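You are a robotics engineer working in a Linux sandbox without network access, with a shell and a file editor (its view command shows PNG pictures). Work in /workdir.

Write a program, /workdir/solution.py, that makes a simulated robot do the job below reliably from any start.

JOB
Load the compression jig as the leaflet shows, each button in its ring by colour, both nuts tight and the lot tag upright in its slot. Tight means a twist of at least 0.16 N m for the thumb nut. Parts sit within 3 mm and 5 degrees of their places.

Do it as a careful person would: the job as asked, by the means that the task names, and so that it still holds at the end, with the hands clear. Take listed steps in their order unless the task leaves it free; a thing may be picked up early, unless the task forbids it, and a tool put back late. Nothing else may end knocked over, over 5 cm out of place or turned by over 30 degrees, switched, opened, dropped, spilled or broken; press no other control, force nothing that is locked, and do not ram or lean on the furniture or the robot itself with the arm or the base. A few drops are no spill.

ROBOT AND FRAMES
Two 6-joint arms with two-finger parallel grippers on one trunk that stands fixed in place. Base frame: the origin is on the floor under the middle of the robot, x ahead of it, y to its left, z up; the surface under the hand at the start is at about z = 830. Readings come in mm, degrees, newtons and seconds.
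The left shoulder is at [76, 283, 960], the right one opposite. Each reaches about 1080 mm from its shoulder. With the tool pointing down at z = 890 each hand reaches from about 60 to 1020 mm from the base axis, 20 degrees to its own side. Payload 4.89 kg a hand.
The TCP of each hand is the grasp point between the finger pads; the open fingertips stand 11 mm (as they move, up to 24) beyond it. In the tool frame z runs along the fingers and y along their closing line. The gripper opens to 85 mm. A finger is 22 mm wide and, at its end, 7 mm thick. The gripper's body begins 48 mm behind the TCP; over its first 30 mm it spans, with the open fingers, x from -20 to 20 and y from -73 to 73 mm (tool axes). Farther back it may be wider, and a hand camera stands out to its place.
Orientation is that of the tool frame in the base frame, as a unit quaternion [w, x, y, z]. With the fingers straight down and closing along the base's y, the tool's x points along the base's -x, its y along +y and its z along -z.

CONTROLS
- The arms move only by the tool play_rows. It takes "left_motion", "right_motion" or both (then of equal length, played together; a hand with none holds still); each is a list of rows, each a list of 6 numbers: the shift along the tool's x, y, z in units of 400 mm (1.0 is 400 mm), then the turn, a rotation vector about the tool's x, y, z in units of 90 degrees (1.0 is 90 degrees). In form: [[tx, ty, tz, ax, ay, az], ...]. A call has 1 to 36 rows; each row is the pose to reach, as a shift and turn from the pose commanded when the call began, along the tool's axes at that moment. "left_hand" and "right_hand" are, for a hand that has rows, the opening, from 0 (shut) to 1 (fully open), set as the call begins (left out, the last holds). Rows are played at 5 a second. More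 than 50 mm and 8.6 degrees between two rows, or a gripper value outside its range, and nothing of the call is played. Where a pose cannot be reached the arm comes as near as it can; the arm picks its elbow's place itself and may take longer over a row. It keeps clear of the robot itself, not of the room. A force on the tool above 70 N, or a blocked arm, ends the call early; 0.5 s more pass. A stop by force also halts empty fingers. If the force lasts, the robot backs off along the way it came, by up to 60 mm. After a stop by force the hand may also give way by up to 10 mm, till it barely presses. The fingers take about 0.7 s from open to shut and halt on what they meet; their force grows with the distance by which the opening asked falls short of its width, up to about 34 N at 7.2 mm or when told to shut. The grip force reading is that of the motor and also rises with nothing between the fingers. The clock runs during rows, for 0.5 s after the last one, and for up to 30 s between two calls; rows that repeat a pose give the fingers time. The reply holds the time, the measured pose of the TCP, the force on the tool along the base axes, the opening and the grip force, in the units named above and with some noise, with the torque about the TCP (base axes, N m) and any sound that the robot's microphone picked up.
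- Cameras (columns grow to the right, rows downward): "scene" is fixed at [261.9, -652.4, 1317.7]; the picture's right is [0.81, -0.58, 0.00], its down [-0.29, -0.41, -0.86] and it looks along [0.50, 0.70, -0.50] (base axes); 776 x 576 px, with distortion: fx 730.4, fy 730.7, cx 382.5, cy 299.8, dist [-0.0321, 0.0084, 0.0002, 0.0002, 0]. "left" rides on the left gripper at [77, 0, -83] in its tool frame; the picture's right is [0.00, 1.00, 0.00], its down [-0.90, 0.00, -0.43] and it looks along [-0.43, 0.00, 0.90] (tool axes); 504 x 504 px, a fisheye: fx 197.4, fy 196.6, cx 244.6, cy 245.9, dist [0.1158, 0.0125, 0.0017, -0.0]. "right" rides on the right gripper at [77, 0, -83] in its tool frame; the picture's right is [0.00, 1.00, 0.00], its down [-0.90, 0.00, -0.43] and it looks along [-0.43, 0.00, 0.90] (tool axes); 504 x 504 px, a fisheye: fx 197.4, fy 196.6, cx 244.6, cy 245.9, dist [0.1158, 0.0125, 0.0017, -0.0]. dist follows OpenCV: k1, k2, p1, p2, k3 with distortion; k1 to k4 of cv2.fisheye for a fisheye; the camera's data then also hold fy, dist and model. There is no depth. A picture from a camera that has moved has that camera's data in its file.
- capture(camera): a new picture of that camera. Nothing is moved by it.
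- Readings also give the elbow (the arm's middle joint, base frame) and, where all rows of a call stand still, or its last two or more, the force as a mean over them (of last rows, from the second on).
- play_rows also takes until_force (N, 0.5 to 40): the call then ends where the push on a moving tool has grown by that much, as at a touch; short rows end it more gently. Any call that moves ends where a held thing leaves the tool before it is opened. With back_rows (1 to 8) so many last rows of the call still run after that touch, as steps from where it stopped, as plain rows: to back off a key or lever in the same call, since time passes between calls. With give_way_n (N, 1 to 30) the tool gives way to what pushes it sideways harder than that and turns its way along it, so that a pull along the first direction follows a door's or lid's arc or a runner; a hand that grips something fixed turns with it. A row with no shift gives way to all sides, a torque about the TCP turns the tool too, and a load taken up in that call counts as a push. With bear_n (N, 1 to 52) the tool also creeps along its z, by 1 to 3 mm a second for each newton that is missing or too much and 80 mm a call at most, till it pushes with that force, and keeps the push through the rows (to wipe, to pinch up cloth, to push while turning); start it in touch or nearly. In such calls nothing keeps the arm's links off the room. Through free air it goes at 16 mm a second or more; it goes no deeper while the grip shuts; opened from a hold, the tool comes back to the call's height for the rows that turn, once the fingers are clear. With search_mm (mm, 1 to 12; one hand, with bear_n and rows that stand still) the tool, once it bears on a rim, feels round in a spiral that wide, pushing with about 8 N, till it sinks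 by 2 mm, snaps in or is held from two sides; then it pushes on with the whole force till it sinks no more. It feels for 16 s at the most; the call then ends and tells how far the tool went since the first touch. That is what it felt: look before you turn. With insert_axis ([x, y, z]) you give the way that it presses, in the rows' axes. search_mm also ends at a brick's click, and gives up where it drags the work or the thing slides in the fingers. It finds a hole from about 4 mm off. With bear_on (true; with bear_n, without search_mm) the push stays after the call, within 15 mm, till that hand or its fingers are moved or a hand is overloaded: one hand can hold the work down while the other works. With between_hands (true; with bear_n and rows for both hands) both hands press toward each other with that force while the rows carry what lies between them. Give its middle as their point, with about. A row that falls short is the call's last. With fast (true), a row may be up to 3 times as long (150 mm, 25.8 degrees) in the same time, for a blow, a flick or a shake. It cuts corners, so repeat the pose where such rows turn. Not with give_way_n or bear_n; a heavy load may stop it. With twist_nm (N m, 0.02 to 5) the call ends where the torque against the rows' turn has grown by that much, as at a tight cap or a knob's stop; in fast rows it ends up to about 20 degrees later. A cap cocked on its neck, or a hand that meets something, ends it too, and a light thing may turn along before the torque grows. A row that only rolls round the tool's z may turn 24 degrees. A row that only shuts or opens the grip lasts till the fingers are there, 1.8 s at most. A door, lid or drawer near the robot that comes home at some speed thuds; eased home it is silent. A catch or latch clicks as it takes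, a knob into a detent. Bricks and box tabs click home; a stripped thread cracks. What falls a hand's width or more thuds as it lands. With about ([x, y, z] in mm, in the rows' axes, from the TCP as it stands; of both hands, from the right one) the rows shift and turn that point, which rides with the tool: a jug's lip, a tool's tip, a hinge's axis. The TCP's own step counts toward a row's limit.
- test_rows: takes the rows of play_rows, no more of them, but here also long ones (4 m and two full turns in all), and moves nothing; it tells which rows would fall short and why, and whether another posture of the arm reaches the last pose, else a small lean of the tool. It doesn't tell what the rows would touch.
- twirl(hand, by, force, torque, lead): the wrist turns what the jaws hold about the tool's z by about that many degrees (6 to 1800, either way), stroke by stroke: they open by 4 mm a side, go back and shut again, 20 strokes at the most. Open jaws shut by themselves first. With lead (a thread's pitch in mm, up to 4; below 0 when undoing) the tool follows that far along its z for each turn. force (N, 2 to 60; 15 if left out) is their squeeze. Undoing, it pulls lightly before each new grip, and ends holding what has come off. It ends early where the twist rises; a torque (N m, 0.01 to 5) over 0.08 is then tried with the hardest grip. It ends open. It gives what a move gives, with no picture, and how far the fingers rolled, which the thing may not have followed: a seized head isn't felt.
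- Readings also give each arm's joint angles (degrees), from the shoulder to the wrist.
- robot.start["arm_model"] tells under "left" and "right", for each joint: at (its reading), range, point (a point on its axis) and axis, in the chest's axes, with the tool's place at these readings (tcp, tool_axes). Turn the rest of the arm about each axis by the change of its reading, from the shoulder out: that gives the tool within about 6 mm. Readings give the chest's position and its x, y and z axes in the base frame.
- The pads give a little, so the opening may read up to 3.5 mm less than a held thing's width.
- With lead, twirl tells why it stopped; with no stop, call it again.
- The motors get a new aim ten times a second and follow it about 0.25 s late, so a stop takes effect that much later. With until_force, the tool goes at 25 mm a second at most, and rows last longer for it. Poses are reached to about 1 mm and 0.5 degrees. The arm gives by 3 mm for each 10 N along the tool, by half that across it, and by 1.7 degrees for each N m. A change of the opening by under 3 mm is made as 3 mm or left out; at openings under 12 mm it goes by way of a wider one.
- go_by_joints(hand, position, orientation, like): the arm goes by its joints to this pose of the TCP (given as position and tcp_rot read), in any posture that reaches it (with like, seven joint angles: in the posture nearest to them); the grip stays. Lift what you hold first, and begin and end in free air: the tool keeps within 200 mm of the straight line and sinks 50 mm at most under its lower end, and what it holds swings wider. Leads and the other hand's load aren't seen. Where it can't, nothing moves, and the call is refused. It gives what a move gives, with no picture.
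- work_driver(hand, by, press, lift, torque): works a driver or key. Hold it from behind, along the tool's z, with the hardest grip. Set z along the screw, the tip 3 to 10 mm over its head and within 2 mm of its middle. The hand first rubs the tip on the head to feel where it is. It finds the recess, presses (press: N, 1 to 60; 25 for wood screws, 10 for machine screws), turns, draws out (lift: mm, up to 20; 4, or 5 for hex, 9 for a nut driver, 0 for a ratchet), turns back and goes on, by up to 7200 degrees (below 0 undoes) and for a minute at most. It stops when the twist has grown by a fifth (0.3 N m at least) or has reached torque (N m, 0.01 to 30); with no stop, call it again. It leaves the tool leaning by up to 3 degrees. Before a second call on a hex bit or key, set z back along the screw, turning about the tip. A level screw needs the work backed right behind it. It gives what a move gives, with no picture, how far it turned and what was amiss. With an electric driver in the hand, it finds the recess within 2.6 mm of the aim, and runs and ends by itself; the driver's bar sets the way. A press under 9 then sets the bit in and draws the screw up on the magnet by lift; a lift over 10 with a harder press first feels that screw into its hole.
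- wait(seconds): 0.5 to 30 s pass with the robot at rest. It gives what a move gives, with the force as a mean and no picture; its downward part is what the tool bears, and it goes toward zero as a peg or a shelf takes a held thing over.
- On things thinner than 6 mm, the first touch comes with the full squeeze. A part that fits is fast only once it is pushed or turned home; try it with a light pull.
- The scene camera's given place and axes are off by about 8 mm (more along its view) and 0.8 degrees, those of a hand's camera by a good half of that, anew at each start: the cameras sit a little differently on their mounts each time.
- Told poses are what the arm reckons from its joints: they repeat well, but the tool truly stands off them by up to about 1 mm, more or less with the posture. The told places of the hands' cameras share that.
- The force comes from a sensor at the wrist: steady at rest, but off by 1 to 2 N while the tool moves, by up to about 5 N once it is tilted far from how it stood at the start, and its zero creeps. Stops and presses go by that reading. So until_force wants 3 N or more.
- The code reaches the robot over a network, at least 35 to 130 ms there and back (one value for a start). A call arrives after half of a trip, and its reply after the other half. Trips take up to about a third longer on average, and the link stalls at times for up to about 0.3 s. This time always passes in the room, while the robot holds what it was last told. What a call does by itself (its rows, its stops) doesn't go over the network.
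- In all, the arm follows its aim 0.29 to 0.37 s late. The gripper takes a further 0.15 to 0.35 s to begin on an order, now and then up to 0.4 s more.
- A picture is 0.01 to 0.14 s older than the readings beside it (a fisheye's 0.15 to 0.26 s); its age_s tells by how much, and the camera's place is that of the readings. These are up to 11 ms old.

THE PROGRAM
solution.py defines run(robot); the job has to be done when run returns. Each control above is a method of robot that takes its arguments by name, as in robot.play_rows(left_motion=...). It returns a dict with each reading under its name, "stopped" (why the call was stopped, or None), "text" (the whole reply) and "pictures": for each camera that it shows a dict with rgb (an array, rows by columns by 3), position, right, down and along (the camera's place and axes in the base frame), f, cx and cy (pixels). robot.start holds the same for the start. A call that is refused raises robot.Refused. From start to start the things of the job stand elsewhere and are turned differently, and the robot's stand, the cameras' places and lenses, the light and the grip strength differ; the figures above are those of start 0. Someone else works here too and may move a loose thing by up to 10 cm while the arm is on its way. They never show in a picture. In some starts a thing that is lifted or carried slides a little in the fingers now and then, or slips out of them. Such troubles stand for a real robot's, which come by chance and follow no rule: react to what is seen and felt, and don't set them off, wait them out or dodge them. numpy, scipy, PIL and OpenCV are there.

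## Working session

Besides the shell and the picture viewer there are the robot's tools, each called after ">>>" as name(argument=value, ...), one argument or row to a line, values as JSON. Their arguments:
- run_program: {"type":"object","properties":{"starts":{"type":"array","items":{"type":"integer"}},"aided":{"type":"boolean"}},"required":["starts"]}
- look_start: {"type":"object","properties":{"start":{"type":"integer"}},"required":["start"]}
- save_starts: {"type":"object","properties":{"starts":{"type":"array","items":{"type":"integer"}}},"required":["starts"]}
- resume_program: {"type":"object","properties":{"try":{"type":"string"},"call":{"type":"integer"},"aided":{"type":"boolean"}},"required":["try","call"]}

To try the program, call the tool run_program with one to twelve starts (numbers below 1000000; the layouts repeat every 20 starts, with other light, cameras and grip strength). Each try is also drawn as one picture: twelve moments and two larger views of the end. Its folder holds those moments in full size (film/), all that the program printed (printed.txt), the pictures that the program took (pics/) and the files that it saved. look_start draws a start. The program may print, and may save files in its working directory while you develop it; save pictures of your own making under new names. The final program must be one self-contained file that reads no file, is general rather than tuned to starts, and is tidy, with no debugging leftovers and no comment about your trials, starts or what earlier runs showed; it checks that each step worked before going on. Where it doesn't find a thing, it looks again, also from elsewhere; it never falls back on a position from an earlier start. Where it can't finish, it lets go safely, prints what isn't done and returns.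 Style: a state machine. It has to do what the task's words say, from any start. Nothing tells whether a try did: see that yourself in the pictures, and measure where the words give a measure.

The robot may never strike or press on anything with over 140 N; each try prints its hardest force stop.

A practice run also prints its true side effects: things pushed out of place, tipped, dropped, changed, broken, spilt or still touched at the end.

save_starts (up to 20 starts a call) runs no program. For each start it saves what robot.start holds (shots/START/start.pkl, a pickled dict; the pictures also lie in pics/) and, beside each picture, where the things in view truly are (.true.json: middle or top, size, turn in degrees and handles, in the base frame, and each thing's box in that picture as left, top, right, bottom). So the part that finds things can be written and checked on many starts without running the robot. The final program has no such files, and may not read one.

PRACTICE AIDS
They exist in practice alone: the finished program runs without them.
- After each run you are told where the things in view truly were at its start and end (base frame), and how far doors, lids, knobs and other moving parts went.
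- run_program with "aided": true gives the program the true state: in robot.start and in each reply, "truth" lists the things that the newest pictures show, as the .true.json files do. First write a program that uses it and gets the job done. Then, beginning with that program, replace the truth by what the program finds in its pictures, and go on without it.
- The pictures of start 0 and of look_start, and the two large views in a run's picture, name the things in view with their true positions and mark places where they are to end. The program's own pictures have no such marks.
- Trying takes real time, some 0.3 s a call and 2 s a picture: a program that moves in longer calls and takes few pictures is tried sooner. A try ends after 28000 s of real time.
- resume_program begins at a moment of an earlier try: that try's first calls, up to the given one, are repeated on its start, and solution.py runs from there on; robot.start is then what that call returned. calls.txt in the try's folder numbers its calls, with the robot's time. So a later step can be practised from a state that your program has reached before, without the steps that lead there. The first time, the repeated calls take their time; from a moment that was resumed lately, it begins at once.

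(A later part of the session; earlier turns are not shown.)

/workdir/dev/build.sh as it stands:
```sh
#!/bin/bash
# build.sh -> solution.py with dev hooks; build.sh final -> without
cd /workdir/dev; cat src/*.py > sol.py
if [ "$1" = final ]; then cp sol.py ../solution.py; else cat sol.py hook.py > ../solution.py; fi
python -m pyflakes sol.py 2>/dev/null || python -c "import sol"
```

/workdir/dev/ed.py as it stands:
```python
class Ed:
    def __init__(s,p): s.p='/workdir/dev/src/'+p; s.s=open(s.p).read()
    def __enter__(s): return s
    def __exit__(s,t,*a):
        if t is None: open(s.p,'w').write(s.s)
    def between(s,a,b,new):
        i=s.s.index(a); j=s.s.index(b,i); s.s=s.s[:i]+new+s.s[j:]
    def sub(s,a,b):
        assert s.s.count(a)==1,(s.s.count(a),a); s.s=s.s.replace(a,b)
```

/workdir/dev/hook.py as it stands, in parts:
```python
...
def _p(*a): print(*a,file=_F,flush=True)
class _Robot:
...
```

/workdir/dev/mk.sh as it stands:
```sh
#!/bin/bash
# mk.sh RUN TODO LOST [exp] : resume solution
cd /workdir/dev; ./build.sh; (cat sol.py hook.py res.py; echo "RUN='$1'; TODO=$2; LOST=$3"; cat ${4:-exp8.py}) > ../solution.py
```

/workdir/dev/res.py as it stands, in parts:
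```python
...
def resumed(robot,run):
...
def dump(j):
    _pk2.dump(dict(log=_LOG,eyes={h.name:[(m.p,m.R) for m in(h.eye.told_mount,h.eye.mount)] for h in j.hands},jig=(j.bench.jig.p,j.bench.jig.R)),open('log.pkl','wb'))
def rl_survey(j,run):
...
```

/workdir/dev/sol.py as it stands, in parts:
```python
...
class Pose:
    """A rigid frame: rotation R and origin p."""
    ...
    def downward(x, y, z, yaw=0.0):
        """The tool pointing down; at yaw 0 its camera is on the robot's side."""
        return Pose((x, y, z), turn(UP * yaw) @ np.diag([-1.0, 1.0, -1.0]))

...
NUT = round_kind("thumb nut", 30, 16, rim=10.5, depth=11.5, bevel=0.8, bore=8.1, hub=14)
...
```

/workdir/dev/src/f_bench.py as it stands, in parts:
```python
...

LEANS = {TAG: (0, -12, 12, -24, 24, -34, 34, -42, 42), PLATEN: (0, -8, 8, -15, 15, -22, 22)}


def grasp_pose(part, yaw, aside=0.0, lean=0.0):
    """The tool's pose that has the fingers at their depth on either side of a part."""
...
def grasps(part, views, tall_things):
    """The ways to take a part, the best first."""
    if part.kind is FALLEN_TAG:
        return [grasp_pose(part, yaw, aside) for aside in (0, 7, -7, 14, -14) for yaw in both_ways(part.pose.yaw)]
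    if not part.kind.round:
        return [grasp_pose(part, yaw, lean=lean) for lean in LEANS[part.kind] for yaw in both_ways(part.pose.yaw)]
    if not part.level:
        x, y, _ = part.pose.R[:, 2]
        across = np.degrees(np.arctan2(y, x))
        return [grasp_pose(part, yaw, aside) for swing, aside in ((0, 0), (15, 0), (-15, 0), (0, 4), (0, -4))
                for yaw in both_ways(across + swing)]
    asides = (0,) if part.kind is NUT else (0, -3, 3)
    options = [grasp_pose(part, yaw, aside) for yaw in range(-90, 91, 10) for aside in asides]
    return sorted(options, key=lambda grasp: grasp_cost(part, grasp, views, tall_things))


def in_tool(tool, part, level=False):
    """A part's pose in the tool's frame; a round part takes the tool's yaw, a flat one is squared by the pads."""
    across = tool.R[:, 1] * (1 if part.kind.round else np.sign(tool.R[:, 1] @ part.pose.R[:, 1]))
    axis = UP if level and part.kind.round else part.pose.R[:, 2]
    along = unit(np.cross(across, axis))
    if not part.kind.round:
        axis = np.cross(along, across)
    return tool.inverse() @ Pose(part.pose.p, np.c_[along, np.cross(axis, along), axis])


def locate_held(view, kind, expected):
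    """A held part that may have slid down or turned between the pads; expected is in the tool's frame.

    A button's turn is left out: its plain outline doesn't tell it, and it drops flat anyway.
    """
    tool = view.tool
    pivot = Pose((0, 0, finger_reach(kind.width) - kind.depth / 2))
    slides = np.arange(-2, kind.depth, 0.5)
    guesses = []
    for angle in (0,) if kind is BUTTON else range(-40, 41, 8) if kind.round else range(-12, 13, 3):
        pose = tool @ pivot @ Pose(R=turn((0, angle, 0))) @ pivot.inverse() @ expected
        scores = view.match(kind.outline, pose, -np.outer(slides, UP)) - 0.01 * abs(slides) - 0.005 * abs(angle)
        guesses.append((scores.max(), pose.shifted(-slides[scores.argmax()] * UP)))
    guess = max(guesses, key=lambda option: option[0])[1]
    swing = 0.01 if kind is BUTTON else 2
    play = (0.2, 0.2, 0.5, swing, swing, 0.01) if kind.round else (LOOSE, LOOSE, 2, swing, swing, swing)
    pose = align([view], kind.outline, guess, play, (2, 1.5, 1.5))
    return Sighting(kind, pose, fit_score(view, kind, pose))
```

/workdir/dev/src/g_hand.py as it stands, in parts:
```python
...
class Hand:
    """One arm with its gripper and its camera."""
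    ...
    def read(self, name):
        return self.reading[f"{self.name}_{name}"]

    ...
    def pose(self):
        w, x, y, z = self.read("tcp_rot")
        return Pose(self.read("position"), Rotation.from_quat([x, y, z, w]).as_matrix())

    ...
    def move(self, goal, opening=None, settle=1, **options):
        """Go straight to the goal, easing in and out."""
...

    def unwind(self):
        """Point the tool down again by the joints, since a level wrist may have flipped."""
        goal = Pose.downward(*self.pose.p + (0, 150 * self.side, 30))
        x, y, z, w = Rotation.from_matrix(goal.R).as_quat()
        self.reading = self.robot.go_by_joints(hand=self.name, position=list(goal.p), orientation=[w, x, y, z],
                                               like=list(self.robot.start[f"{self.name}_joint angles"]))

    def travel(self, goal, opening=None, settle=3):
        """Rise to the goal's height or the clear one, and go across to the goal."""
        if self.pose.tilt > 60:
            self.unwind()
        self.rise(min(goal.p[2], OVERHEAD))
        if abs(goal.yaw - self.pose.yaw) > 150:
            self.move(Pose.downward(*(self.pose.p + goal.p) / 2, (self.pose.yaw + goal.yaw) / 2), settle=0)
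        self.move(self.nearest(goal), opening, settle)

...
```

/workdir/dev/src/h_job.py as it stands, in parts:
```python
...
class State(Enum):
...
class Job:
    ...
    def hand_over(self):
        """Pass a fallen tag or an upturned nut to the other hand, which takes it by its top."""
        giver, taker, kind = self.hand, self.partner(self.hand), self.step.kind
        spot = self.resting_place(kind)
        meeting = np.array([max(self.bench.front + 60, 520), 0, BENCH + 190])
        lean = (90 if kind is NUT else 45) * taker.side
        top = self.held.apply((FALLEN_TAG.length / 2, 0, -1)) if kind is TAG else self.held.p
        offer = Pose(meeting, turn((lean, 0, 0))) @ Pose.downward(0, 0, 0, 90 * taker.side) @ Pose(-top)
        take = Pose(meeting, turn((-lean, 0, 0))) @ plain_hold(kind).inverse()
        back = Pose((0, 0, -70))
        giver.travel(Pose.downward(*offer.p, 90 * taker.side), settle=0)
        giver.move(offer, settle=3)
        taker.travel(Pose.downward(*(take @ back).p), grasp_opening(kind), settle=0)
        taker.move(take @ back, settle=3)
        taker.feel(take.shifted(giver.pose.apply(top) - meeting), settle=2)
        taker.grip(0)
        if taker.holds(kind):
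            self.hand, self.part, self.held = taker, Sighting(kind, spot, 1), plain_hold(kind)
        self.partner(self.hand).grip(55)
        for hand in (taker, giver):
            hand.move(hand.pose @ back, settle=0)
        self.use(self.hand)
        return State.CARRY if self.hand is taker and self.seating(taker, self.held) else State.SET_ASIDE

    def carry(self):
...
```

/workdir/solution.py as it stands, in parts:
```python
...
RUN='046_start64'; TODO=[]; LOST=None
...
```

```bash
cd /workdir/dev; python - <<'E'
from ed import Ed
with Ed('g_hand.py') as e:
    e.between('    def unwind','    def travel','')
    e.sub('''        if self.pose.tilt > 60:
            self.unwind()
''','')
with Ed('f_bench.py') as e:
    e.sub('''    options = [grasp_pose(part, yaw, aside) for yaw in range(-90, 91, 10) for aside in asides]
''','''    lean = 2 * (90 - FACE_TO_FACE) * part.upturned
    options = [grasp_pose(part, yaw, aside, lean) for yaw in range(-90, 91, 10) for aside in asides]
''')
    e.sub('''PLATEN: (0, -8, 8, -15, 15, -22, 22)}
''','''PLATEN: (0, -8, 8, -15, 15, -22, 22)}
FACE_TO_FACE = 80  # the tilt of both tools as they pass an upturned nut; level wrists would lock
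''')
with Ed('h_job.py') as e:
    e.sub('BENCH + 190])','BENCH + 210])')
    e.sub('lean = (90 if kind is NUT else 45)','lean = (FACE_TO_FACE if kind is NUT else 45)')
    e.sub('''        for hand in (taker, giver):
            hand.move(hand.pose @ back, settle=0)
''','''        for hand in (taker, giver):
            hand.move(hand.pose @ back, settle=0)
        for hand, yaw in ((taker, 0), (giver, 90 * taker.side)):
            hand.move(Pose.downward(*hand.pose.p, yaw), settle=0)
''')
E
grep -n "== SEARCH .thumb nut at +66\|== FIND .thumb nut at +66\|== PICK .thumb nut at +66" -A1 ../runs/046_start64/trace.txt | cut -c1-110; grep "identify_round" ../runs/046_start64/trace.txt | tail -3;  grep -n "== SEARCH .platen at +0 mm, 12" -A1 ../runs/046_start68/trace.txt | cut -c1-110 | head -4;  grep -n "== FIND .platen at +0 mm, 33" -A1 ../runs/046_start68/trace.txt | cut -c1-110 | head -2
cat > exp18.py <<'E'
_rj=Hand.play
def _pl(self,*a,**k):
    r=_rj(self,*a,**k)
    if _S['state']=='hand_over': _p('      joints',self.read('joint angles'))
    return r
Hand.play=_pl
def run(robot):
    R=_Robot(robot); j=resumed(R,RUN); _S['job']=j
    rl_survey(j,RUN)
    j.bench.done=[s for i,s in enumerate(j.steps) if i not in TODO]
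    j.lost_at=LOST and np.array(LOST)
    j.survey=lambda: State.NEXT
    if ONLY is not None:
        pl=j.plan; j.plan=lambda part,hands: pl(part,[j.hands[ONLY]] if part.upturned else hands)
    try: j.run()
    finally: _p('END cpu %.0f'%_tm.process_time()); dump(j)
E
```

```text
610:== FIND [thumb nut at +66 mm, 41 mm over the base] view 134 cpu 199
611-   453 play_ r [ 586.  -395.3  965.9] w 84.7 F [-0.1  0.1  0.5]   
--
614:== PICK [thumb nut at +66 mm, 41 mm over the base] view 136 cpu 199
615-   457 play_ r [ 583.8 -395.5  965.8] w 43.5 F [0.5 0.2 0.1]   
--
633:== SEARCH [thumb nut at +66 mm, 41 mm over the base] view 138 cpu 200
634-   471 play_ r [ 429.  -399.1 1080.8] w 85.3 F [0.  0.5 0.1]   
--
648:== FIND [thumb nut at +66 mm, 41 mm over the base] view 143 cpu 229
649-   482 play_ l [548.6 258.4 966.4] w 85.3 F [ 0.1  0.  -0.1]   
--
654:== FIND [thumb nut at +66 mm, 41 mm over the base] view 147 cpu 230
655-   490 play_ l [ 429.7  399.5 1079.3] w 85.3 F [ 0.1 -0.1 -0.6]   
--
661:== PICK [thumb nut at +66 mm, 41 mm over the base] view 151 cpu 231
662-   499 play_ r [575.2 -71.5 965.8] w 44.4 F [ 0.4 -0.1 -0.7]   
--
672:== FIND [thumb nut at +66 mm, 41 mm over the base] view 151 cpu 232
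673-   507 play_ r [ 473.5 -107.   966.3] w 84.7 F [-0.2  0.4 -0.1]   
--
676:== PICK [thumb nut at +66 mm, 41 mm over the base] view 153 cpu 233
677-   511 play_ r [ 474.7 -106.5  966. ] w 44.7 F [0.  0.6 0.1]   
    identify_round -> None
    identify_round -> thumb nut  [575.2 -71.4 844.4] tilt 36 yaw 3.9 s 0.41
    identify_round -> thumb nut  [ 475.1 -106.2  835.2] tilt 0 yaw 1.9 s 0.61
221:== SEARCH [platen at +0 mm, 12 mm over the base] view 57 cpu 89
222-   183 play_ r [ 707.   -49.1 1009.9] w 84.8 F [ 0.2 -0.4 -0.2]   
--
364:== SEARCH [platen at +0 mm, 12 mm over the base] view 88 cpu 127
582:== FIND [platen at +0 mm, 33 mm over the base] view 142 cpu 220
583-   459 play_ l [ 430.4  400.1 1080.8] w 84.8 F [ 0.5 -0.2  0.5]   
```

```bash
cd /workdir/dev; ./mk.sh 046_start64 "[13]" "[475,-106,900]; ONLY=1" exp18.py
```

```text
(no output)
```

>>> resume_program(
  try="046_start64",
  call=506,
  aided=true,
)

```text
start 64: the program ran to its end; ended at 1693 s after 67 calls; force stops 0; side effects: none; picture: runs/049_start64/film.png
truly, at the start (base frame, mm): compression jig middle [628.0, 16.0, 865.0], turned -170.0 degrees; steel spacer middle [559.0, 387.0, 835.0], turned 63.0 degrees; steel spacer middle [611.0, 303.0, 843.0], turned -98.0 degrees; test button middle [737.0, 270.0, 841.0], turned 27.0 degrees; test button middle [587.0, 202.0, 844.0], turned 92.0 degrees; test button middle [726.0, 432.0, 836.0], turned -140.0 degrees; platen middle [604.0, -180.0, 850.0], turned -90.0 degrees; steel spacer middle [772.0, 183.0, 835.0], turned -26.0 degrees; steel spacer middle [377.0, 153.0, 835.0], turned -170.0 degrees; test button middle [677.0, 127.0, 843.0], turned 83.0 degrees; test button middle [726.0, 177.0, 844.0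], turned 73.0 degrees; test button middle [736.0, 339.0, 841.0], turned 45.0 degrees; platen middle [692.0, -180.0, 850.0], turned -90.0 degrees; lot tag middle [700.0, -305.0, 859.0], turned 0.0 degrees; thumb nut middle [520.0, -392.0, 838.0], turned 87.0 degrees; thumb nut middle [584.0, -395.0, 838.0], turned -65.0 degrees
truly, at the end (base frame, mm): compression jig middle [628.0, 16.0, 865.0], turned -170.0 degrees; steel spacer middle [693.0, 28.0, 873.0], turned 172.0 degrees; steel spacer middle [563.0, 5.0, 853.0], turned -85.0 degrees; test button middle [663.0, 22.0, 854.0], turned -9.0 degrees; test button middle [628.0, 16.0, 854.0], turned 45.0 degrees; test button middle [594.0, 10.0, 854.0], turned 179.0 degrees; platen middle [628.0, 16.0, 864.0], turned 10.0 degrees; steel spacer middle [693.0, 28.0, 853.0], turned -35.0 degrees; steel spacer middle [564.0, 5.0, 873.0], turned 149.0 degrees; test button middle [664.0, 23.0, 875.0], turned 141.0 degrees; test button middle [628.0, 17.0, 875.0], turned 153.0 degrees; test button middle [593.0, 10.0, 875.0], turned 17.0 degrees; platen middle [628.0, 16.0, 885.0], turned 10.0 degrees; lot tag middle [700.0, -305.0, 859.0], turned 0.0 degrees; thumb nut middle [693.0, 28.0, 898.0], turned 68.0 degrees; thumb nut middle [563.0, 4.0, 898.0], turned -71.0 degrees
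```

```bash
cd /workdir/dev; sed -n '/== PICK/,$p' ../runs/049_start64/trace.txt | grep -v stock | cut -c1-120 | head -60; ./mk.sh 046_start64 "[13]" "[475,-106,900]; ONLY=0" exp18.py
```

```text
== PICK [thumb nut at +66 mm, 41 mm over the base] view 15 cpu 26
   32 play_ r [ 481.1 -101.2  966.3] w 44.7 F [-1.   0.   1.4]   
   33 play_ r [ 481.1 -101.1  856.7] w 44.7 F [-1.4  0.6  1.3] {'until_force': 4.0}  
   34 play_ r [ 481.1 -101.1  856.7] w 29.6 F [-0.8  0.5  0.9]   
   35 play_ r [ 481.1 -101.2  960.6] w 29.6 F [-0.7  0.   0.1]   
  held [-1.8  0.  27.8] tilt 20.1
== HAND_OVER [thumb nut at +66 mm, 41 mm over the base] view 15 cpu 26
   36 play_ r [ 481.3 -101.1  965.7] w 29.6 F [-0.7  0.   0. ]   
      joints [24.9, 18.5, 0.0, 92.0, 91.0, 95.1, -14.1]
   37 play_ r [ 519.6  -27.3 1043.2] w 29.6 F [-0.4 -0.2 -1. ]   
      joints [27.7, 14.7, 0.0, 88.0, 102.5, 90.0, -62.2]
   38 play_ r [ 519.5  -28.2 1043.4] w 29.6 F [-0.2 -0.9 -3.5]   
      joints [2.4, 16.4, 0.0, 124.2, 152.6, 10.2, -78.1]
   39 play_ l [ 520.1   80.1 1054. ] w 44.4 F [-0.4  0.8 -0.3]   
      joints [23.0, 9.9, 0.0, 92.2, 102.1, 90.2, 23.1]
   40 play_ l [ 520.1   81.1 1054.1] w 44.4 F [ 0.3  2.8 -0.3]   
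      joints [-4.3, 7.5, 0.0, 121.6, 105.6, 10.6, -23.8]
   41 play_ l [ 519.    10.9 1042.6] w 44.4 F [0.3 3.  0. ] {'until_force': 4.0}  
      joints [4.5, 20.1, 0.0, 123.3, 166.8, 10.9, 23.9]
   42 play_ l [ 519.1   10.9 1042.5] w 29.3 F [ 0.4  3.1 -0.7]   
      joints [4.5, 20.1, 0.0, 123.3, 166.7, 10.9, 23.9]
   43 play_ r [ 519.4  -28.3 1043.4] w 55.7 F [ 0.1 -1.3 -2.8]   
      joints [2.4, 16.4, 0.0, 124.2, 152.6, 10.2, -78.1]
   44 play_ l [ 519.4   79.8 1054.6] w 29.3 F [ 0.7  2.7 -1.2]   
      joints [-4.0, 7.4, 0.0, 121.7, 106.8, 10.8, -22.6]
   45 play_ r [ 519.8  -97.  1056. ] w 55.7 F [ 0.8 -0.3 -2.8]   
      joints [-6.2, 6.4, 0.0, 119.7, 93.6, 11.7, -123.3]
   46 play_ l [ 518.9   79.4 1055. ] w 29.3 F [ 0.2  0.3 -0.7]   
      joints [23.1, 9.8, 0.0, 92.3, 102.1, 90.1, 23.0]
   47 play_ r [ 520.   -97.2 1055.6] w 55.7 F [0.  0.4 0. ]   
      joints [21.3, 8.5, 0.0, 93.6, 102.0, 90.1, -69.1]
   48 play_ r [ 428.3 -399.1 1079.8] w 55.7 F [ 0.4  0.6 -0.2]   
      joints [-18.1, -20.3, 0.0, 115.8, 95.7, 89.9, -18.1]
== CARRY [thumb nut at +66 mm, 41 mm over the base] view 15 cpu 27
   49 play_ l [562.5   4.5 944.6] w 29.3 F [ 0.2  0.7 -0.5]   
    locate_held -> thumb nut  [562.6   4.5 928.5] tilt 0 yaw -0.0 s 0.76
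    jig True 1.00 [627.4  15.9] -169.82 truth [([563.0, 4.0, 925.0], 1)]
  held [-0.1  0.1 10.8] tilt 0.0
== FIT [thumb nut at +66 mm, 41 mm over the base] view 16 cpu 27
   51 play_ l [562.7   4.4 943.1] w 29.3 F [-0.2  0.7 -0.2]   
   52 play_ l [562.8   4.7 923.9] w 29.3 F [-0.7  0.2  0.3] {'until_force': 4.0}  TOUCH
   53 play_ l [562.8   4.7 923.9] w 29.3 F [-1.   1.3  4.7] {'bear_n': 5}  
   54 play_ l [562.9   4.9 923.6] w 29.3 F [0.2 3.6 2.5] {'bear_n': 5}  
   55 play_ l [562.9   4.9 923.6] w 29.3 F [ 0.2  0.9 -0.2] {'until_force': 8}  TOUCH
   56 play_ l [562.9   4.9 923.6] w 29.3 F [-1.   1.1  4.2] {'bear_n': 5}  
== TIGHTEN [thumb nut at +66 mm, 41 mm over the base] view 16 cpu 27
   57 twirl l [563.    4.4 921.4] w 44.1 F [ 0.3  0.7 -0.4]  720.0 
   58 play_ l [562.    4.4 921.5] w 44.1 F [0.1 1.2 0.2]   
   59 twirl l [563.2   4.7 919.8] w 44.4 F [-0.2  0.5  0.1]  720.0 
   60 play_ l [562.7   3.6 920. ] w 44.4 F [ 0.   0.5 -0.7]   
   61 twirl l [563.2   4.5 918.8] w 44.4 F [0.  0.3 0.2]  644.0 the twist at the wrist rose to the torque asked for
   62 play_ l [563.    4.7 965.9] w 44.4 F [-1.   0.7 -0.6]   
== CHECK [thumb nut at +66 mm, 41 mm over the base] view 16 cpu 27
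   63 play_ l [562.9   3.7 966. ] w 84.7 F [0.2 0.2 0. ]   
   65 play_ l [562.1   4.2 966.2] w 84.7 F [-0.3  0.4 -0.1]   
    jig True 0.98 [627.3  16.2] -169.81 truth []
    locate_seated -> thumb nut  [562.9   4.6 900.2] tilt 0 yaw -169.8 s 0.57
== NEXT [thumb nut at +66 mm, 41 mm over the base] view 18 cpu 27
== FINISH [thumb nut at +66 mm, 41 mm over the base] view 18 cpu 27
   67 play_ l [ 428.7  400.5 1080.7] w 84.7 F [ 0.1  0.6 -0.1]   
```

>>> resume_program(
  try="046_start64",
  call=506,
  aided=true,
)

```text
start 64: the program ran to its end; ended at 1697 s after 68 calls; force stops 0; side effects: none; picture: runs/050_start64/film.png
truly, at the start (base frame, mm): compression jig middle [628.0, 16.0, 865.0], turned -170.0 degrees; steel spacer middle [559.0, 387.0, 835.0], turned 63.0 degrees; steel spacer middle [611.0, 303.0, 843.0], turned -98.0 degrees; test button middle [737.0, 270.0, 841.0], turned 27.0 degrees; test button middle [587.0, 202.0, 844.0], turned 92.0 degrees; test button middle [726.0, 432.0, 836.0], turned -140.0 degrees; platen middle [604.0, -180.0, 850.0], turned -90.0 degrees; steel spacer middle [772.0, 183.0, 835.0], turned -26.0 degrees; steel spacer middle [377.0, 153.0, 835.0], turned -170.0 degrees; test button middle [677.0, 127.0, 843.0], turned 83.0 degrees; test button middle [726.0, 177.0, 844.0], turned 73.0 degrees; test button middle [736.0, 339.0, 841.0], turned 45.0 degrees; platen middle [692.0, -180.0, 850.0], turned -90.0 degrees; lot tag middle [700.0, -305.0, 859.0], turned 0.0 degrees; thumb nut middle [520.0, -392.0, 838.0], turned 87.0 degrees; thumb nut middle [584.0, -395.0, 838.0], turned -65.0 degrees
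truly, at the end (base frame, mm): compression jig middle [628.0, 16.0, 865.0], turned -170.0 degrees; steel spacer middle [693.0, 28.0, 873.0], turned 172.0 degrees; steel spacer middle [563.0, 5.0, 853.0], turned -85.0 degrees; test button middle [663.0, 22.0, 854.0], turned -9.0 degrees; test button middle [628.0, 16.0, 854.0], turned 45.0 degrees; test button middle [594.0, 10.0, 854.0], turned 179.0 degrees; platen middle [628.0, 16.0, 864.0], turned 10.0 degrees; steel spacer middle [693.0, 28.0, 853.0], turned -35.0 degrees; steel spacer middle [564.0, 5.0, 873.0], turned 150.0 degrees; test button middle [664.0, 23.0, 875.0], turned 141.0 degrees; test button middle [628.0, 16.0, 875.0], turned 154.0 degrees; test button middle [593.0, 9.0, 875.0], turned 17.0 degrees; platen middle [628.0, 16.0, 885.0], turned 10.0 degrees; lot tag middle [700.0, -305.0, 859.0], turned 0.0 degrees; thumb nut middle [693.0, 28.0, 898.0], turned 68.0 degrees; thumb nut middle [563.0, 4.0, 898.0], turned 109.0 degrees
```

```bash
cd /workdir/dev; ./mk.sh 046_start68 "[11]" "[763,-46,900]; ONLY=None" exp18.py
```

```text
(no output)
```

>>> resume_program(
  try="046_start68",
  call=458,
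  aided=true,
)

```text
start 68: the program ran to its end; ended at 1149 s after 33 calls; force stops 0; side effects: none; picture: runs/051_start68/film.png
truly, at the start (base frame, mm): compression jig middle [708.0, 97.0, 865.0], turned 57.0 degrees; steel spacer middle [868.0, 100.0, 835.0], turned -38.0 degrees; steel spacer middle [532.0, 207.0, 835.0], turned 30.0 degrees; test button middle [843.0, 382.0, 844.0], turned -99.0 degrees; test button middle [770.0, 363.0, 844.0], turned -90.0 degrees; test button middle [804.0, 520.0, 836.0], turned 172.0 degrees; platen middle [738.0, -175.0, 850.0], turned -89.0 degrees; steel spacer middle [725.0, 420.0, 843.0], turned -107.0 degrees; steel spacer middle [475.0, 335.0, 835.0], turned -17.0 degrees; test button middle [770.0, 298.0, 844.0], turned -90.0 degrees; test button middle [843.0, 211.0, 836.0], turned -63.0 degrees; test button middle [818.0, 445.0, 844.0], turned -100.0 degrees; platen middle [826.0, -174.0, 850.0], turned -89.0 degrees; lot tag middle [836.0, -299.0, 859.0], turned 1.0 degrees; thumb nut middle [538.0, -209.0, 838.0], turned 92.0 degrees; thumb nut middle [718.0, -306.0, 846.0], turned -123.0 degrees
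truly, at the end (base frame, mm): compression jig middle [708.0, 97.0, 865.0], turned 58.0 degrees; steel spacer middle [673.0, 41.0, 873.0], turned 19.0 degrees; steel spacer middle [743.0, 152.0, 873.0], turned 38.0 degrees; test button middle [688.0, 67.0, 854.0], turned -122.0 degrees; test button middle [708.0, 98.0, 854.0], turned -62.0 degrees; test button middle [727.0, 128.0, 854.0], turned -130.0 degrees; platen middle [708.0, 97.0, 864.0], turned 58.0 degrees; steel spacer middle [672.0, 42.0, 853.0], turned -31.0 degrees; steel spacer middle [743.0, 153.0, 853.0], turned 12.0 degrees; test button middle [689.0, 67.0, 875.0], turned -33.0 degrees; test button middle [707.0, 97.0, 875.0], turned -32.0 degrees; test button middle [727.0, 128.0, 875.0], turned -112.0 degrees; platen middle [708.0, 98.0, 885.0], turned 58.0 degrees; lot tag middle [835.0, -298.0, 859.0], turned 0.0 degrees; thumb nut middle [538.0, -209.0, 838.0], turned 92.0 degrees; thumb nut middle [717.0, -304.0, 846.0], turned -124.0 degrees
platen at +0 mm, 33 mm over the base: stopped in row 2 (right hand): the held thing left the tool; the commanded pose is now the measured one
```

```bash
cd /workdir/dev; sed -n '/== FIND/,$p' ../runs/051_start68/trace.txt | grep -v stock | cut -c1-120 | head -40; ./mk.sh 046_start68 "[5]" "[763,-46,900]; ONLY=None" exp18.py; sed -i 's/^    j.bench.done=\[s for i,s in enumerate(j.steps) if i not in TODO\]$/    j.bench.done=[s for i,s in enumerate(j.steps) if i not in TODO]/' ../solution.py
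```

```text
== FIND [platen at +0 mm, 33 mm over the base] view 0 cpu 1
  part None
== SEARCH [platen at +0 mm, 33 mm over the base] view 0 cpu 1
   2 play_ l [ 429.7  399.9 1081.1] w 84.8 F [0.5 0.2 0.1]   
   3 play_ r [ 702.9  -55.1 1009.6] w 85.1 F [-0.4 -1.   0.5]   
   5 play_ r [ 803.   -56.6 1009.6] w 85.1 F [-0.4 -0.2  2.1]   
   7 play_ r [ 803.5  -45.4 1010.2] w 85.1 F [-0.2 -0.6  0.9]   
   9 play_ r [ 802.7  -36.3 1010. ] w 85.1 F [-0.7 -0.7  1.2]   
   11 play_ r [ 702.7  -36.  1010.2] w 85.1 F [ 0.5 -0.8  1.3]   
  jig [707.2  97.3 848. ] 57.67
== NEXT [platen at +0 mm, 33 mm over the base] view 5 cpu 31
== FIND [platen at +0 mm, 33 mm over the base] view 5 cpu 31
   13 play_ r [762.1 -47.1 966. ] w 85.1 F [-0.4  0.2  1.3]   
   15 play_ r [761.5 -46.5 966.1] w 85.1 F [-0.4 -0.7  1.3]   
  part platen  [762.6 -47.8 838.7] tilt 6 yaw -13.3 s 0.99
== PICK [platen at +0 mm, 33 mm over the base] view 7 cpu 31
   17 play_ r [762.9 -47.2 965.6] w 64.4 F [-0.5 -0.5  1.1]   
   18 play_ r [762.7 -47.8 856. ] w 64.4 F [0.3 0.5 2.3] {'until_force': 4.0}  TOUCH
   19 play_ r [762.7 -47.7 856. ] w 64.4 F [0.3 0.6 3.7] {'bear_n': 3}  
   20 play_ r [762.6 -48.1 859.2] w 50.5 F [ 1.6 -1.8  3.4] {'bear_n': 3}  
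   21 play_ r [762.7 -47.6 936.8] w 50.5 F [-0.7 -0.7 -4. ]   
  held [ 0.3  0.  13.3] tilt 1.5
== CARRY [platen at +0 mm, 33 mm over the base] view 7 cpu 31
   22 play_ r [682.5 113.4 939.7] w 50.5 F [-0.5 -1.1 -4.1]   
    locate_held -> platen  [681.8 112.5 919.3] tilt 6 yaw 57.4 s 0.50
    jig True 0.76 [707.2  97.3] 57.67 truth [([682.0, 113.0, 919.0], 7)]
  held [ 0.8  0.6 16.5] tilt 1.8
== FIT [platen at +0 mm, 33 mm over the base] view 8 cpu 31
   24 play_ r [708.8  98.6 940.7] w 50.5 F [-1.  -0.6 -3.8]   
   25 play_ r [711.1  97.  924.9] w 31.7 F [-0.4  0.3  1.6] {'until_force': 4.0}  stopped in row 2 (right hand): the hel
!! SETBACK stopped in row 2 (right hand): the held thing left the tool; the commanded pose is now the measured one
== RECOVER [platen at +0 mm, 33 mm over the base] view 8 cpu 31
   26 play_ r [711.1  96.6 924.3] w 0.0 F [-0.4  0.5  1.4]   
   27 play_ r [711.1  96.6 924.3] w 61.7 F [-0.4  0.6  1.7]   
   28 play_ r [710.9  96.4 966.5] w 61.7 F [-0.4 -0.9  0.9]   
== CHECK [platen at +0 mm, 33 mm over the base] view 8 cpu 31
   29 play_ r [707.5  97.6 966. ] w 85.1 F [ 0.  -0.6  1.6]   
   31 play_ r [707.   97.3 965.8] w 85.1 F [-0.7 -0.2  1.6]   
    jig True 0.89 [707.7  97.3] 57.61 truth []
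    locate_seated -> platen  [707.7  97.8 884.5] tilt 0 yaw 57.6 s 0.48
```

>>> resume_program(
  try="046_start68",
  call=182,
  aided=true,
)

```text
start 68: the program ran to its end; ended at 508 s after 30 calls; force stops 0; side effects: none; picture: runs/052_start68/film.png
truly, at the start (base frame, mm): compression jig middle [708.0, 97.0, 865.0], turned 57.0 degrees; steel spacer middle [868.0, 100.0, 835.0], turned -38.0 degrees; steel spacer middle [532.0, 207.0, 835.0], turned 30.0 degrees; test button middle [843.0, 382.0, 844.0], turned -99.0 degrees; test button middle [770.0, 363.0, 844.0], turned -90.0 degrees; test button middle [804.0, 520.0, 836.0], turned 172.0 degrees; platen middle [738.0, -175.0, 850.0], turned -89.0 degrees; steel spacer middle [725.0, 420.0, 843.0], turned -107.0 degrees; steel spacer middle [475.0, 335.0, 835.0], turned -17.0 degrees; test button middle [770.0, 298.0, 844.0], turned -90.0 degrees; test button middle [843.0, 211.0, 836.0], turned -63.0 degrees; test button middle [818.0, 445.0, 844.0], turned -100.0 degrees; platen middle [826.0, -174.0, 850.0], turned -89.0 degrees; lot tag middle [836.0, -299.0, 859.0], turned 1.0 degrees; thumb nut middle [538.0, -209.0, 838.0], turned 92.0 degrees; thumb nut middle [718.0, -306.0, 846.0], turned -123.0 degrees
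truly, at the end (base frame, mm): compression jig middle [708.0, 97.0, 865.0], turned 58.0 degrees; steel spacer middle [868.0, 100.0, 835.0], turned -38.0 degrees; steel spacer middle [532.0, 207.0, 835.0], turned 30.0 degrees; test button middle [688.0, 67.0, 854.0], turned -122.0 degrees; test button middle [708.0, 98.0, 854.0], turned -62.0 degrees; test button middle [727.0, 128.0, 854.0], turned -130.0 degrees; platen middle [708.0, 97.0, 864.0], turned 58.0 degrees; steel spacer middle [672.0, 42.0, 853.0], turned -31.0 degrees; steel spacer middle [743.0, 153.0, 853.0], turned 12.0 degrees; test button middle [770.0, 298.0, 844.0], turned -90.0 degrees; test button middle [843.0, 211.0, 836.0], turned -63.0 degrees; test button middle [818.0, 445.0, 844.0], turned -100.0 degrees; platen middle [763.0, -45.0, 847.0], turned -14.0 degrees; lot tag middle [836.0, -299.0, 859.0], turned 1.0 degrees; thumb nut middle [538.0, -209.0, 838.0], turned 92.0 degrees; thumb nut middle [718.0, -306.0, 846.0], turned -123.0 degrees
```

```bash
cd /workdir/dev; python - <<'E'
from ed import Ed
old=open('src_045/f_bench.py').read(); i=old.index('def in_tool'); j=old.index('def locate_held')
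with Ed('f_bench.py') as e:
    e.between('def in_tool','def locate_held',old[i:j])
E
sed -i 's/^    if ONLY is not None:/    if ONLY==2:\n        pl=j.plan; j.plan=lambda part,hands: pl(part,hands) if gap(part.middle,LOST)<30 else None\n    elif ONLY is not None:/' exp18.py
./mk.sh 046_start68 "[5]" "[763,-46,900]; ONLY=2" exp18.py
```

```text
(no output)
```

>>> resume_program(
  try="046_start68",
  call=182,
  aided=true,
)

```text
start 68: the program ran to its end; ended at 600 s after 72 calls; force stops 0; side effects: none; picture: runs/053_start68/film.png
truly, at the start (base frame, mm): compression jig middle [708.0, 97.0, 865.0], turned 57.0 degrees; steel spacer middle [868.0, 100.0, 835.0], turned -38.0 degrees; steel spacer middle [532.0, 207.0, 835.0], turned 30.0 degrees; test button middle [843.0, 382.0, 844.0], turned -99.0 degrees; test button middle [770.0, 363.0, 844.0], turned -90.0 degrees; test button middle [804.0, 520.0, 836.0], turned 172.0 degrees; platen middle [738.0, -175.0, 850.0], turned -89.0 degrees; steel spacer middle [725.0, 420.0, 843.0], turned -107.0 degrees; steel spacer middle [475.0, 335.0, 835.0], turned -17.0 degrees; test button middle [770.0, 298.0, 844.0], turned -90.0 degrees; test button middle [843.0, 211.0, 836.0], turned -63.0 degrees; test button middle [818.0, 445.0, 844.0], turned -100.0 degrees; platen middle [826.0, -174.0, 850.0], turned -89.0 degrees; lot tag middle [836.0, -299.0, 859.0], turned 1.0 degrees; thumb nut middle [538.0, -209.0, 838.0], turned 92.0 degrees; thumb nut middle [718.0, -306.0, 846.0], turned -123.0 degrees
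truly, at the end (base frame, mm): compression jig middle [708.0, 97.0, 865.0], turned 58.0 degrees; steel spacer middle [868.0, 100.0, 835.0], turned -38.0 degrees; steel spacer middle [532.0, 207.0, 835.0], turned 30.0 degrees; test button middle [688.0, 67.0, 854.0], turned -122.0 degrees; test button middle [708.0, 98.0, 854.0], turned -62.0 degrees; test button middle [727.0, 128.0, 854.0], turned -130.0 degrees; platen middle [738.0, -175.0, 850.0], turned -89.0 degrees; steel spacer middle [672.0, 42.0, 853.0], turned -31.0 degrees; steel spacer middle [743.0, 153.0, 853.0], turned 12.0 degrees; test button middle [770.0, 298.0, 844.0], turned -90.0 degrees; test button middle [843.0, 211.0, 836.0], turned -63.0 degrees; test button middle [818.0, 445.0, 844.0], turned -100.0 degrees; platen middle [708.0, 97.0, 864.0], turned 58.0 degrees; lot tag middle [836.0, -299.0, 859.0], turned 1.0 degrees; thumb nut middle [538.0, -209.0, 838.0], turned 92.0 degrees; thumb nut middle [718.0, -306.0, 846.0], turned -123.0 degrees
```

```bash
cd /workdir/dev; sed -n '/== PICK/,$p' ../runs/053_start68/trace.txt | grep -v stock | cut -c1-120 | head -30; ./mk.sh 046_start68 "[11]" "[763,-46,900]; ONLY=2" exp18.py
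```

```text
== PICK [platen at +0 mm, 12 mm over the base] view 27 cpu 107
   58 play_ r [762.9 -45.3 965.8] w 64.0 F [ 0.2 -0.1  0.4]   
   59 play_ r [762.9 -44.5 859.3] w 64.0 F [ 0.2 -0.7  1.2] {'until_force': 4.0}  
   60 play_ r [762.8 -44.7 859.4] w 50.5 F [ 1.  -0.7  1.1]   
   61 play_ r [762.2 -45.  933.2] w 50.5 F [ 0.  -0.2 -4.2]   
  held [-0.3  0.   8.6] tilt 11.5
== CARRY [platen at +0 mm, 12 mm over the base] view 27 cpu 107
   62 play_ r [682.1 113.9 927.2] w 50.5 F [ 0.8 -1.1 -4.8]   
    locate_held -> platen  [683.9 112.6 915.1] tilt 1 yaw -122.5 s 0.55
    jig True 0.93 [707.2  97.3] 57.67 truth [([684.0, 113.0, 915.0], 1)]
  held [ 0.1 -0.6  8.4] tilt 12.4
== FIT [platen at +0 mm, 12 mm over the base] view 28 cpu 107
   64 play_ r [705.4  99.2 933.9] w 50.5 F [ 0.2 -0.6 -4.6]   
   65 play_ r [705.3  98.8 877. ] w 50.5 F [ 0.  -0.8 -2.5] {'until_force': 4.0}  TOUCH
   66 play_ r [705.2  98.8 877. ] w 60.7 F [ 0.7 -0.2  0.6]   
   67 play_ r [704.8  98.8 965.4] w 60.7 F [ 0.7 -0.6 -0.2]   
== CHECK [platen at +0 mm, 12 mm over the base] view 28 cpu 107
   68 play_ r [707.8  96.8 966.6] w 85.1 F [0.3 0.  0.7]   
   70 play_ r [707.1  97.3 966. ] w 85.1 F [ 0.4 -0.4  0.9]   
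    jig True 0.95 [707.7  97.3] 57.61 truth []
    locate_seated -> platen  [707.4  97.4 864.3] tilt 0 yaw 57.6 s 0.46
== NEXT [platen at +0 mm, 12 mm over the base] view 30 cpu 107
== FINISH [platen at +0 mm, 12 mm over the base] view 30 cpu 107
   72 play_ r [ 431.8 -401.2 1079.4] w 85.1 F [0.1 0.4 1.1]   
END cpu 107
```

>>> resume_program(
  try="046_start68",
  call=458,
  aided=true,
)

```text
start 68: the program ran to its end; ended at 1150 s after 33 calls; force stops 0; side effects: none; picture: runs/054_start68/film.png
truly, at the start (base frame, mm): compression jig middle [708.0, 97.0, 865.0], turned 57.0 degrees; steel spacer middle [868.0, 100.0, 835.0], turned -38.0 degrees; steel spacer middle [532.0, 207.0, 835.0], turned 30.0 degrees; test button middle [843.0, 382.0, 844.0], turned -99.0 degrees; test button middle [770.0, 363.0, 844.0], turned -90.0 degrees; test button middle [804.0, 520.0, 836.0], turned 172.0 degrees; platen middle [738.0, -175.0, 850.0], turned -89.0 degrees; steel spacer middle [725.0, 420.0, 843.0], turned -107.0 degrees; steel spacer middle [475.0, 335.0, 835.0], turned -17.0 degrees; test button middle [770.0, 298.0, 844.0], turned -90.0 degrees; test button middle [843.0, 211.0, 836.0], turned -63.0 degrees; test button middle [818.0, 445.0, 844.0], turned -100.0 degrees; platen middle [826.0, -174.0, 850.0], turned -89.0 degrees; lot tag middle [836.0, -299.0, 859.0], turned 1.0 degrees; thumb nut middle [538.0, -209.0, 838.0], turned 92.0 degrees; thumb nut middle [718.0, -306.0, 846.0], turned -123.0 degrees
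truly, at the end (base frame, mm): compression jig middle [708.0, 97.0, 865.0], turned 58.0 degrees; steel spacer middle [673.0, 41.0, 873.0], turned 19.0 degrees; steel spacer middle [743.0, 153.0, 873.0], turned 38.0 degrees; test button middle [689.0, 67.0, 854.0], turned -122.0 degrees; test button middle [708.0, 98.0, 854.0], turned -62.0 degrees; test button middle [727.0, 128.0, 854.0], turned -130.0 degrees; platen middle [708.0, 97.0, 864.0], turned 58.0 degrees; steel spacer middle [672.0, 42.0, 853.0], turned -31.0 degrees; steel spacer middle [743.0, 153.0, 853.0], turned 12.0 degrees; test button middle [689.0, 67.0, 875.0], turned -33.0 degrees; test button middle [707.0, 97.0, 875.0], turned -32.0 degrees; test button middle [727.0, 128.0, 875.0], turned -113.0 degrees; platen middle [708.0, 97.0, 885.0], turned 58.0 degrees; lot tag middle [835.0, -297.0, 859.0], turned 0.0 degrees; thumb nut middle [538.0, -209.0, 838.0], turned 92.0 degrees; thumb nut middle [717.0, -304.0, 846.0], turned -123.0 degrees
```

```bash
cd /workdir/dev; sed -n '/== PICK/,$p' ../runs/054_start68/trace.txt | grep -v stock | cut -c1-120 | head -30
```

```text
== PICK [platen at +0 mm, 33 mm over the base] view 7 cpu 31
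   17 play_ r [762.7 -46.9 966. ] w 64.4 F [-0.7 -0.4  1.4]   
   18 play_ r [762.1 -47.8 855.9] w 64.4 F [-0.2 -0.1  1.7] {'until_force': 4.0}  TOUCH
   19 play_ r [762.2 -47.7 855.9] w 64.4 F [0.2 0.4 3.3] {'bear_n': 3}  
   20 play_ r [762.3 -47.8 859. ] w 50.5 F [ 1.1 -0.4  3.1] {'bear_n': 3}  
   21 play_ r [761.9 -48.5 937.6] w 50.5 F [-0.5 -0.5 -3.9]   
  held [-0.4  0.  13.4] tilt 5.9
== CARRY [platen at +0 mm, 33 mm over the base] view 7 cpu 31
   22 play_ r [761.9 -48.6 941.1] w 50.5 F [-0.9 -0.8 -4.1]   
   23 play_ r [683.4 112.4 941.7] w 50.5 F [-0.5 -0.8 -4.1]   
    locate_held -> platen  [681.  112.8 921.9] tilt 0 yaw 57.1 s 0.50
    jig True 0.75 [707.2  97.3] 57.67 truth [([681.0, 113.0, 922.0], 0)]
  held [ 0.5  0.5 16. ] tilt 6.4
== FIT [platen at +0 mm, 33 mm over the base] view 8 cpu 31
   25 play_ r [708.9  97.8 940.6] w 50.5 F [-0.1  0.1 -3.5]   
   26 play_ r [710.   97.1 904.7] w 50.5 F [-0.7 -0.1 -0.9] {'until_force': 4.0}  TOUCH
   27 play_ r [710.   97.1 904.8] w 60.7 F [-1.2 -0.7  1.1]   
   28 play_ r [710.2  97.2 966.4] w 60.7 F [-0.9 -0.4  1. ]   
== CHECK [platen at +0 mm, 33 mm over the base] view 8 cpu 31
   29 play_ r [706.7  96.8 965.8] w 84.8 F [ 0.1 -0.7  0.9]   
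   31 play_ r [707.1  97.5 965.6] w 84.8 F [ 0.  -0.8  1.5]   
    jig True 0.90 [707.6  97.3] 57.60 truth []
    locate_seated -> platen  [707.8  97.6 884.5] tilt 0 yaw 58.2 s 0.46
== NEXT [platen at +0 mm, 33 mm over the base] view 10 cpu 31
== FINISH [platen at +0 mm, 33 mm over the base] view 10 cpu 31
   33 play_ r [ 431.1 -400.5 1080.3] w 84.8 F [0. 0. 1.]   
END cpu 31
```

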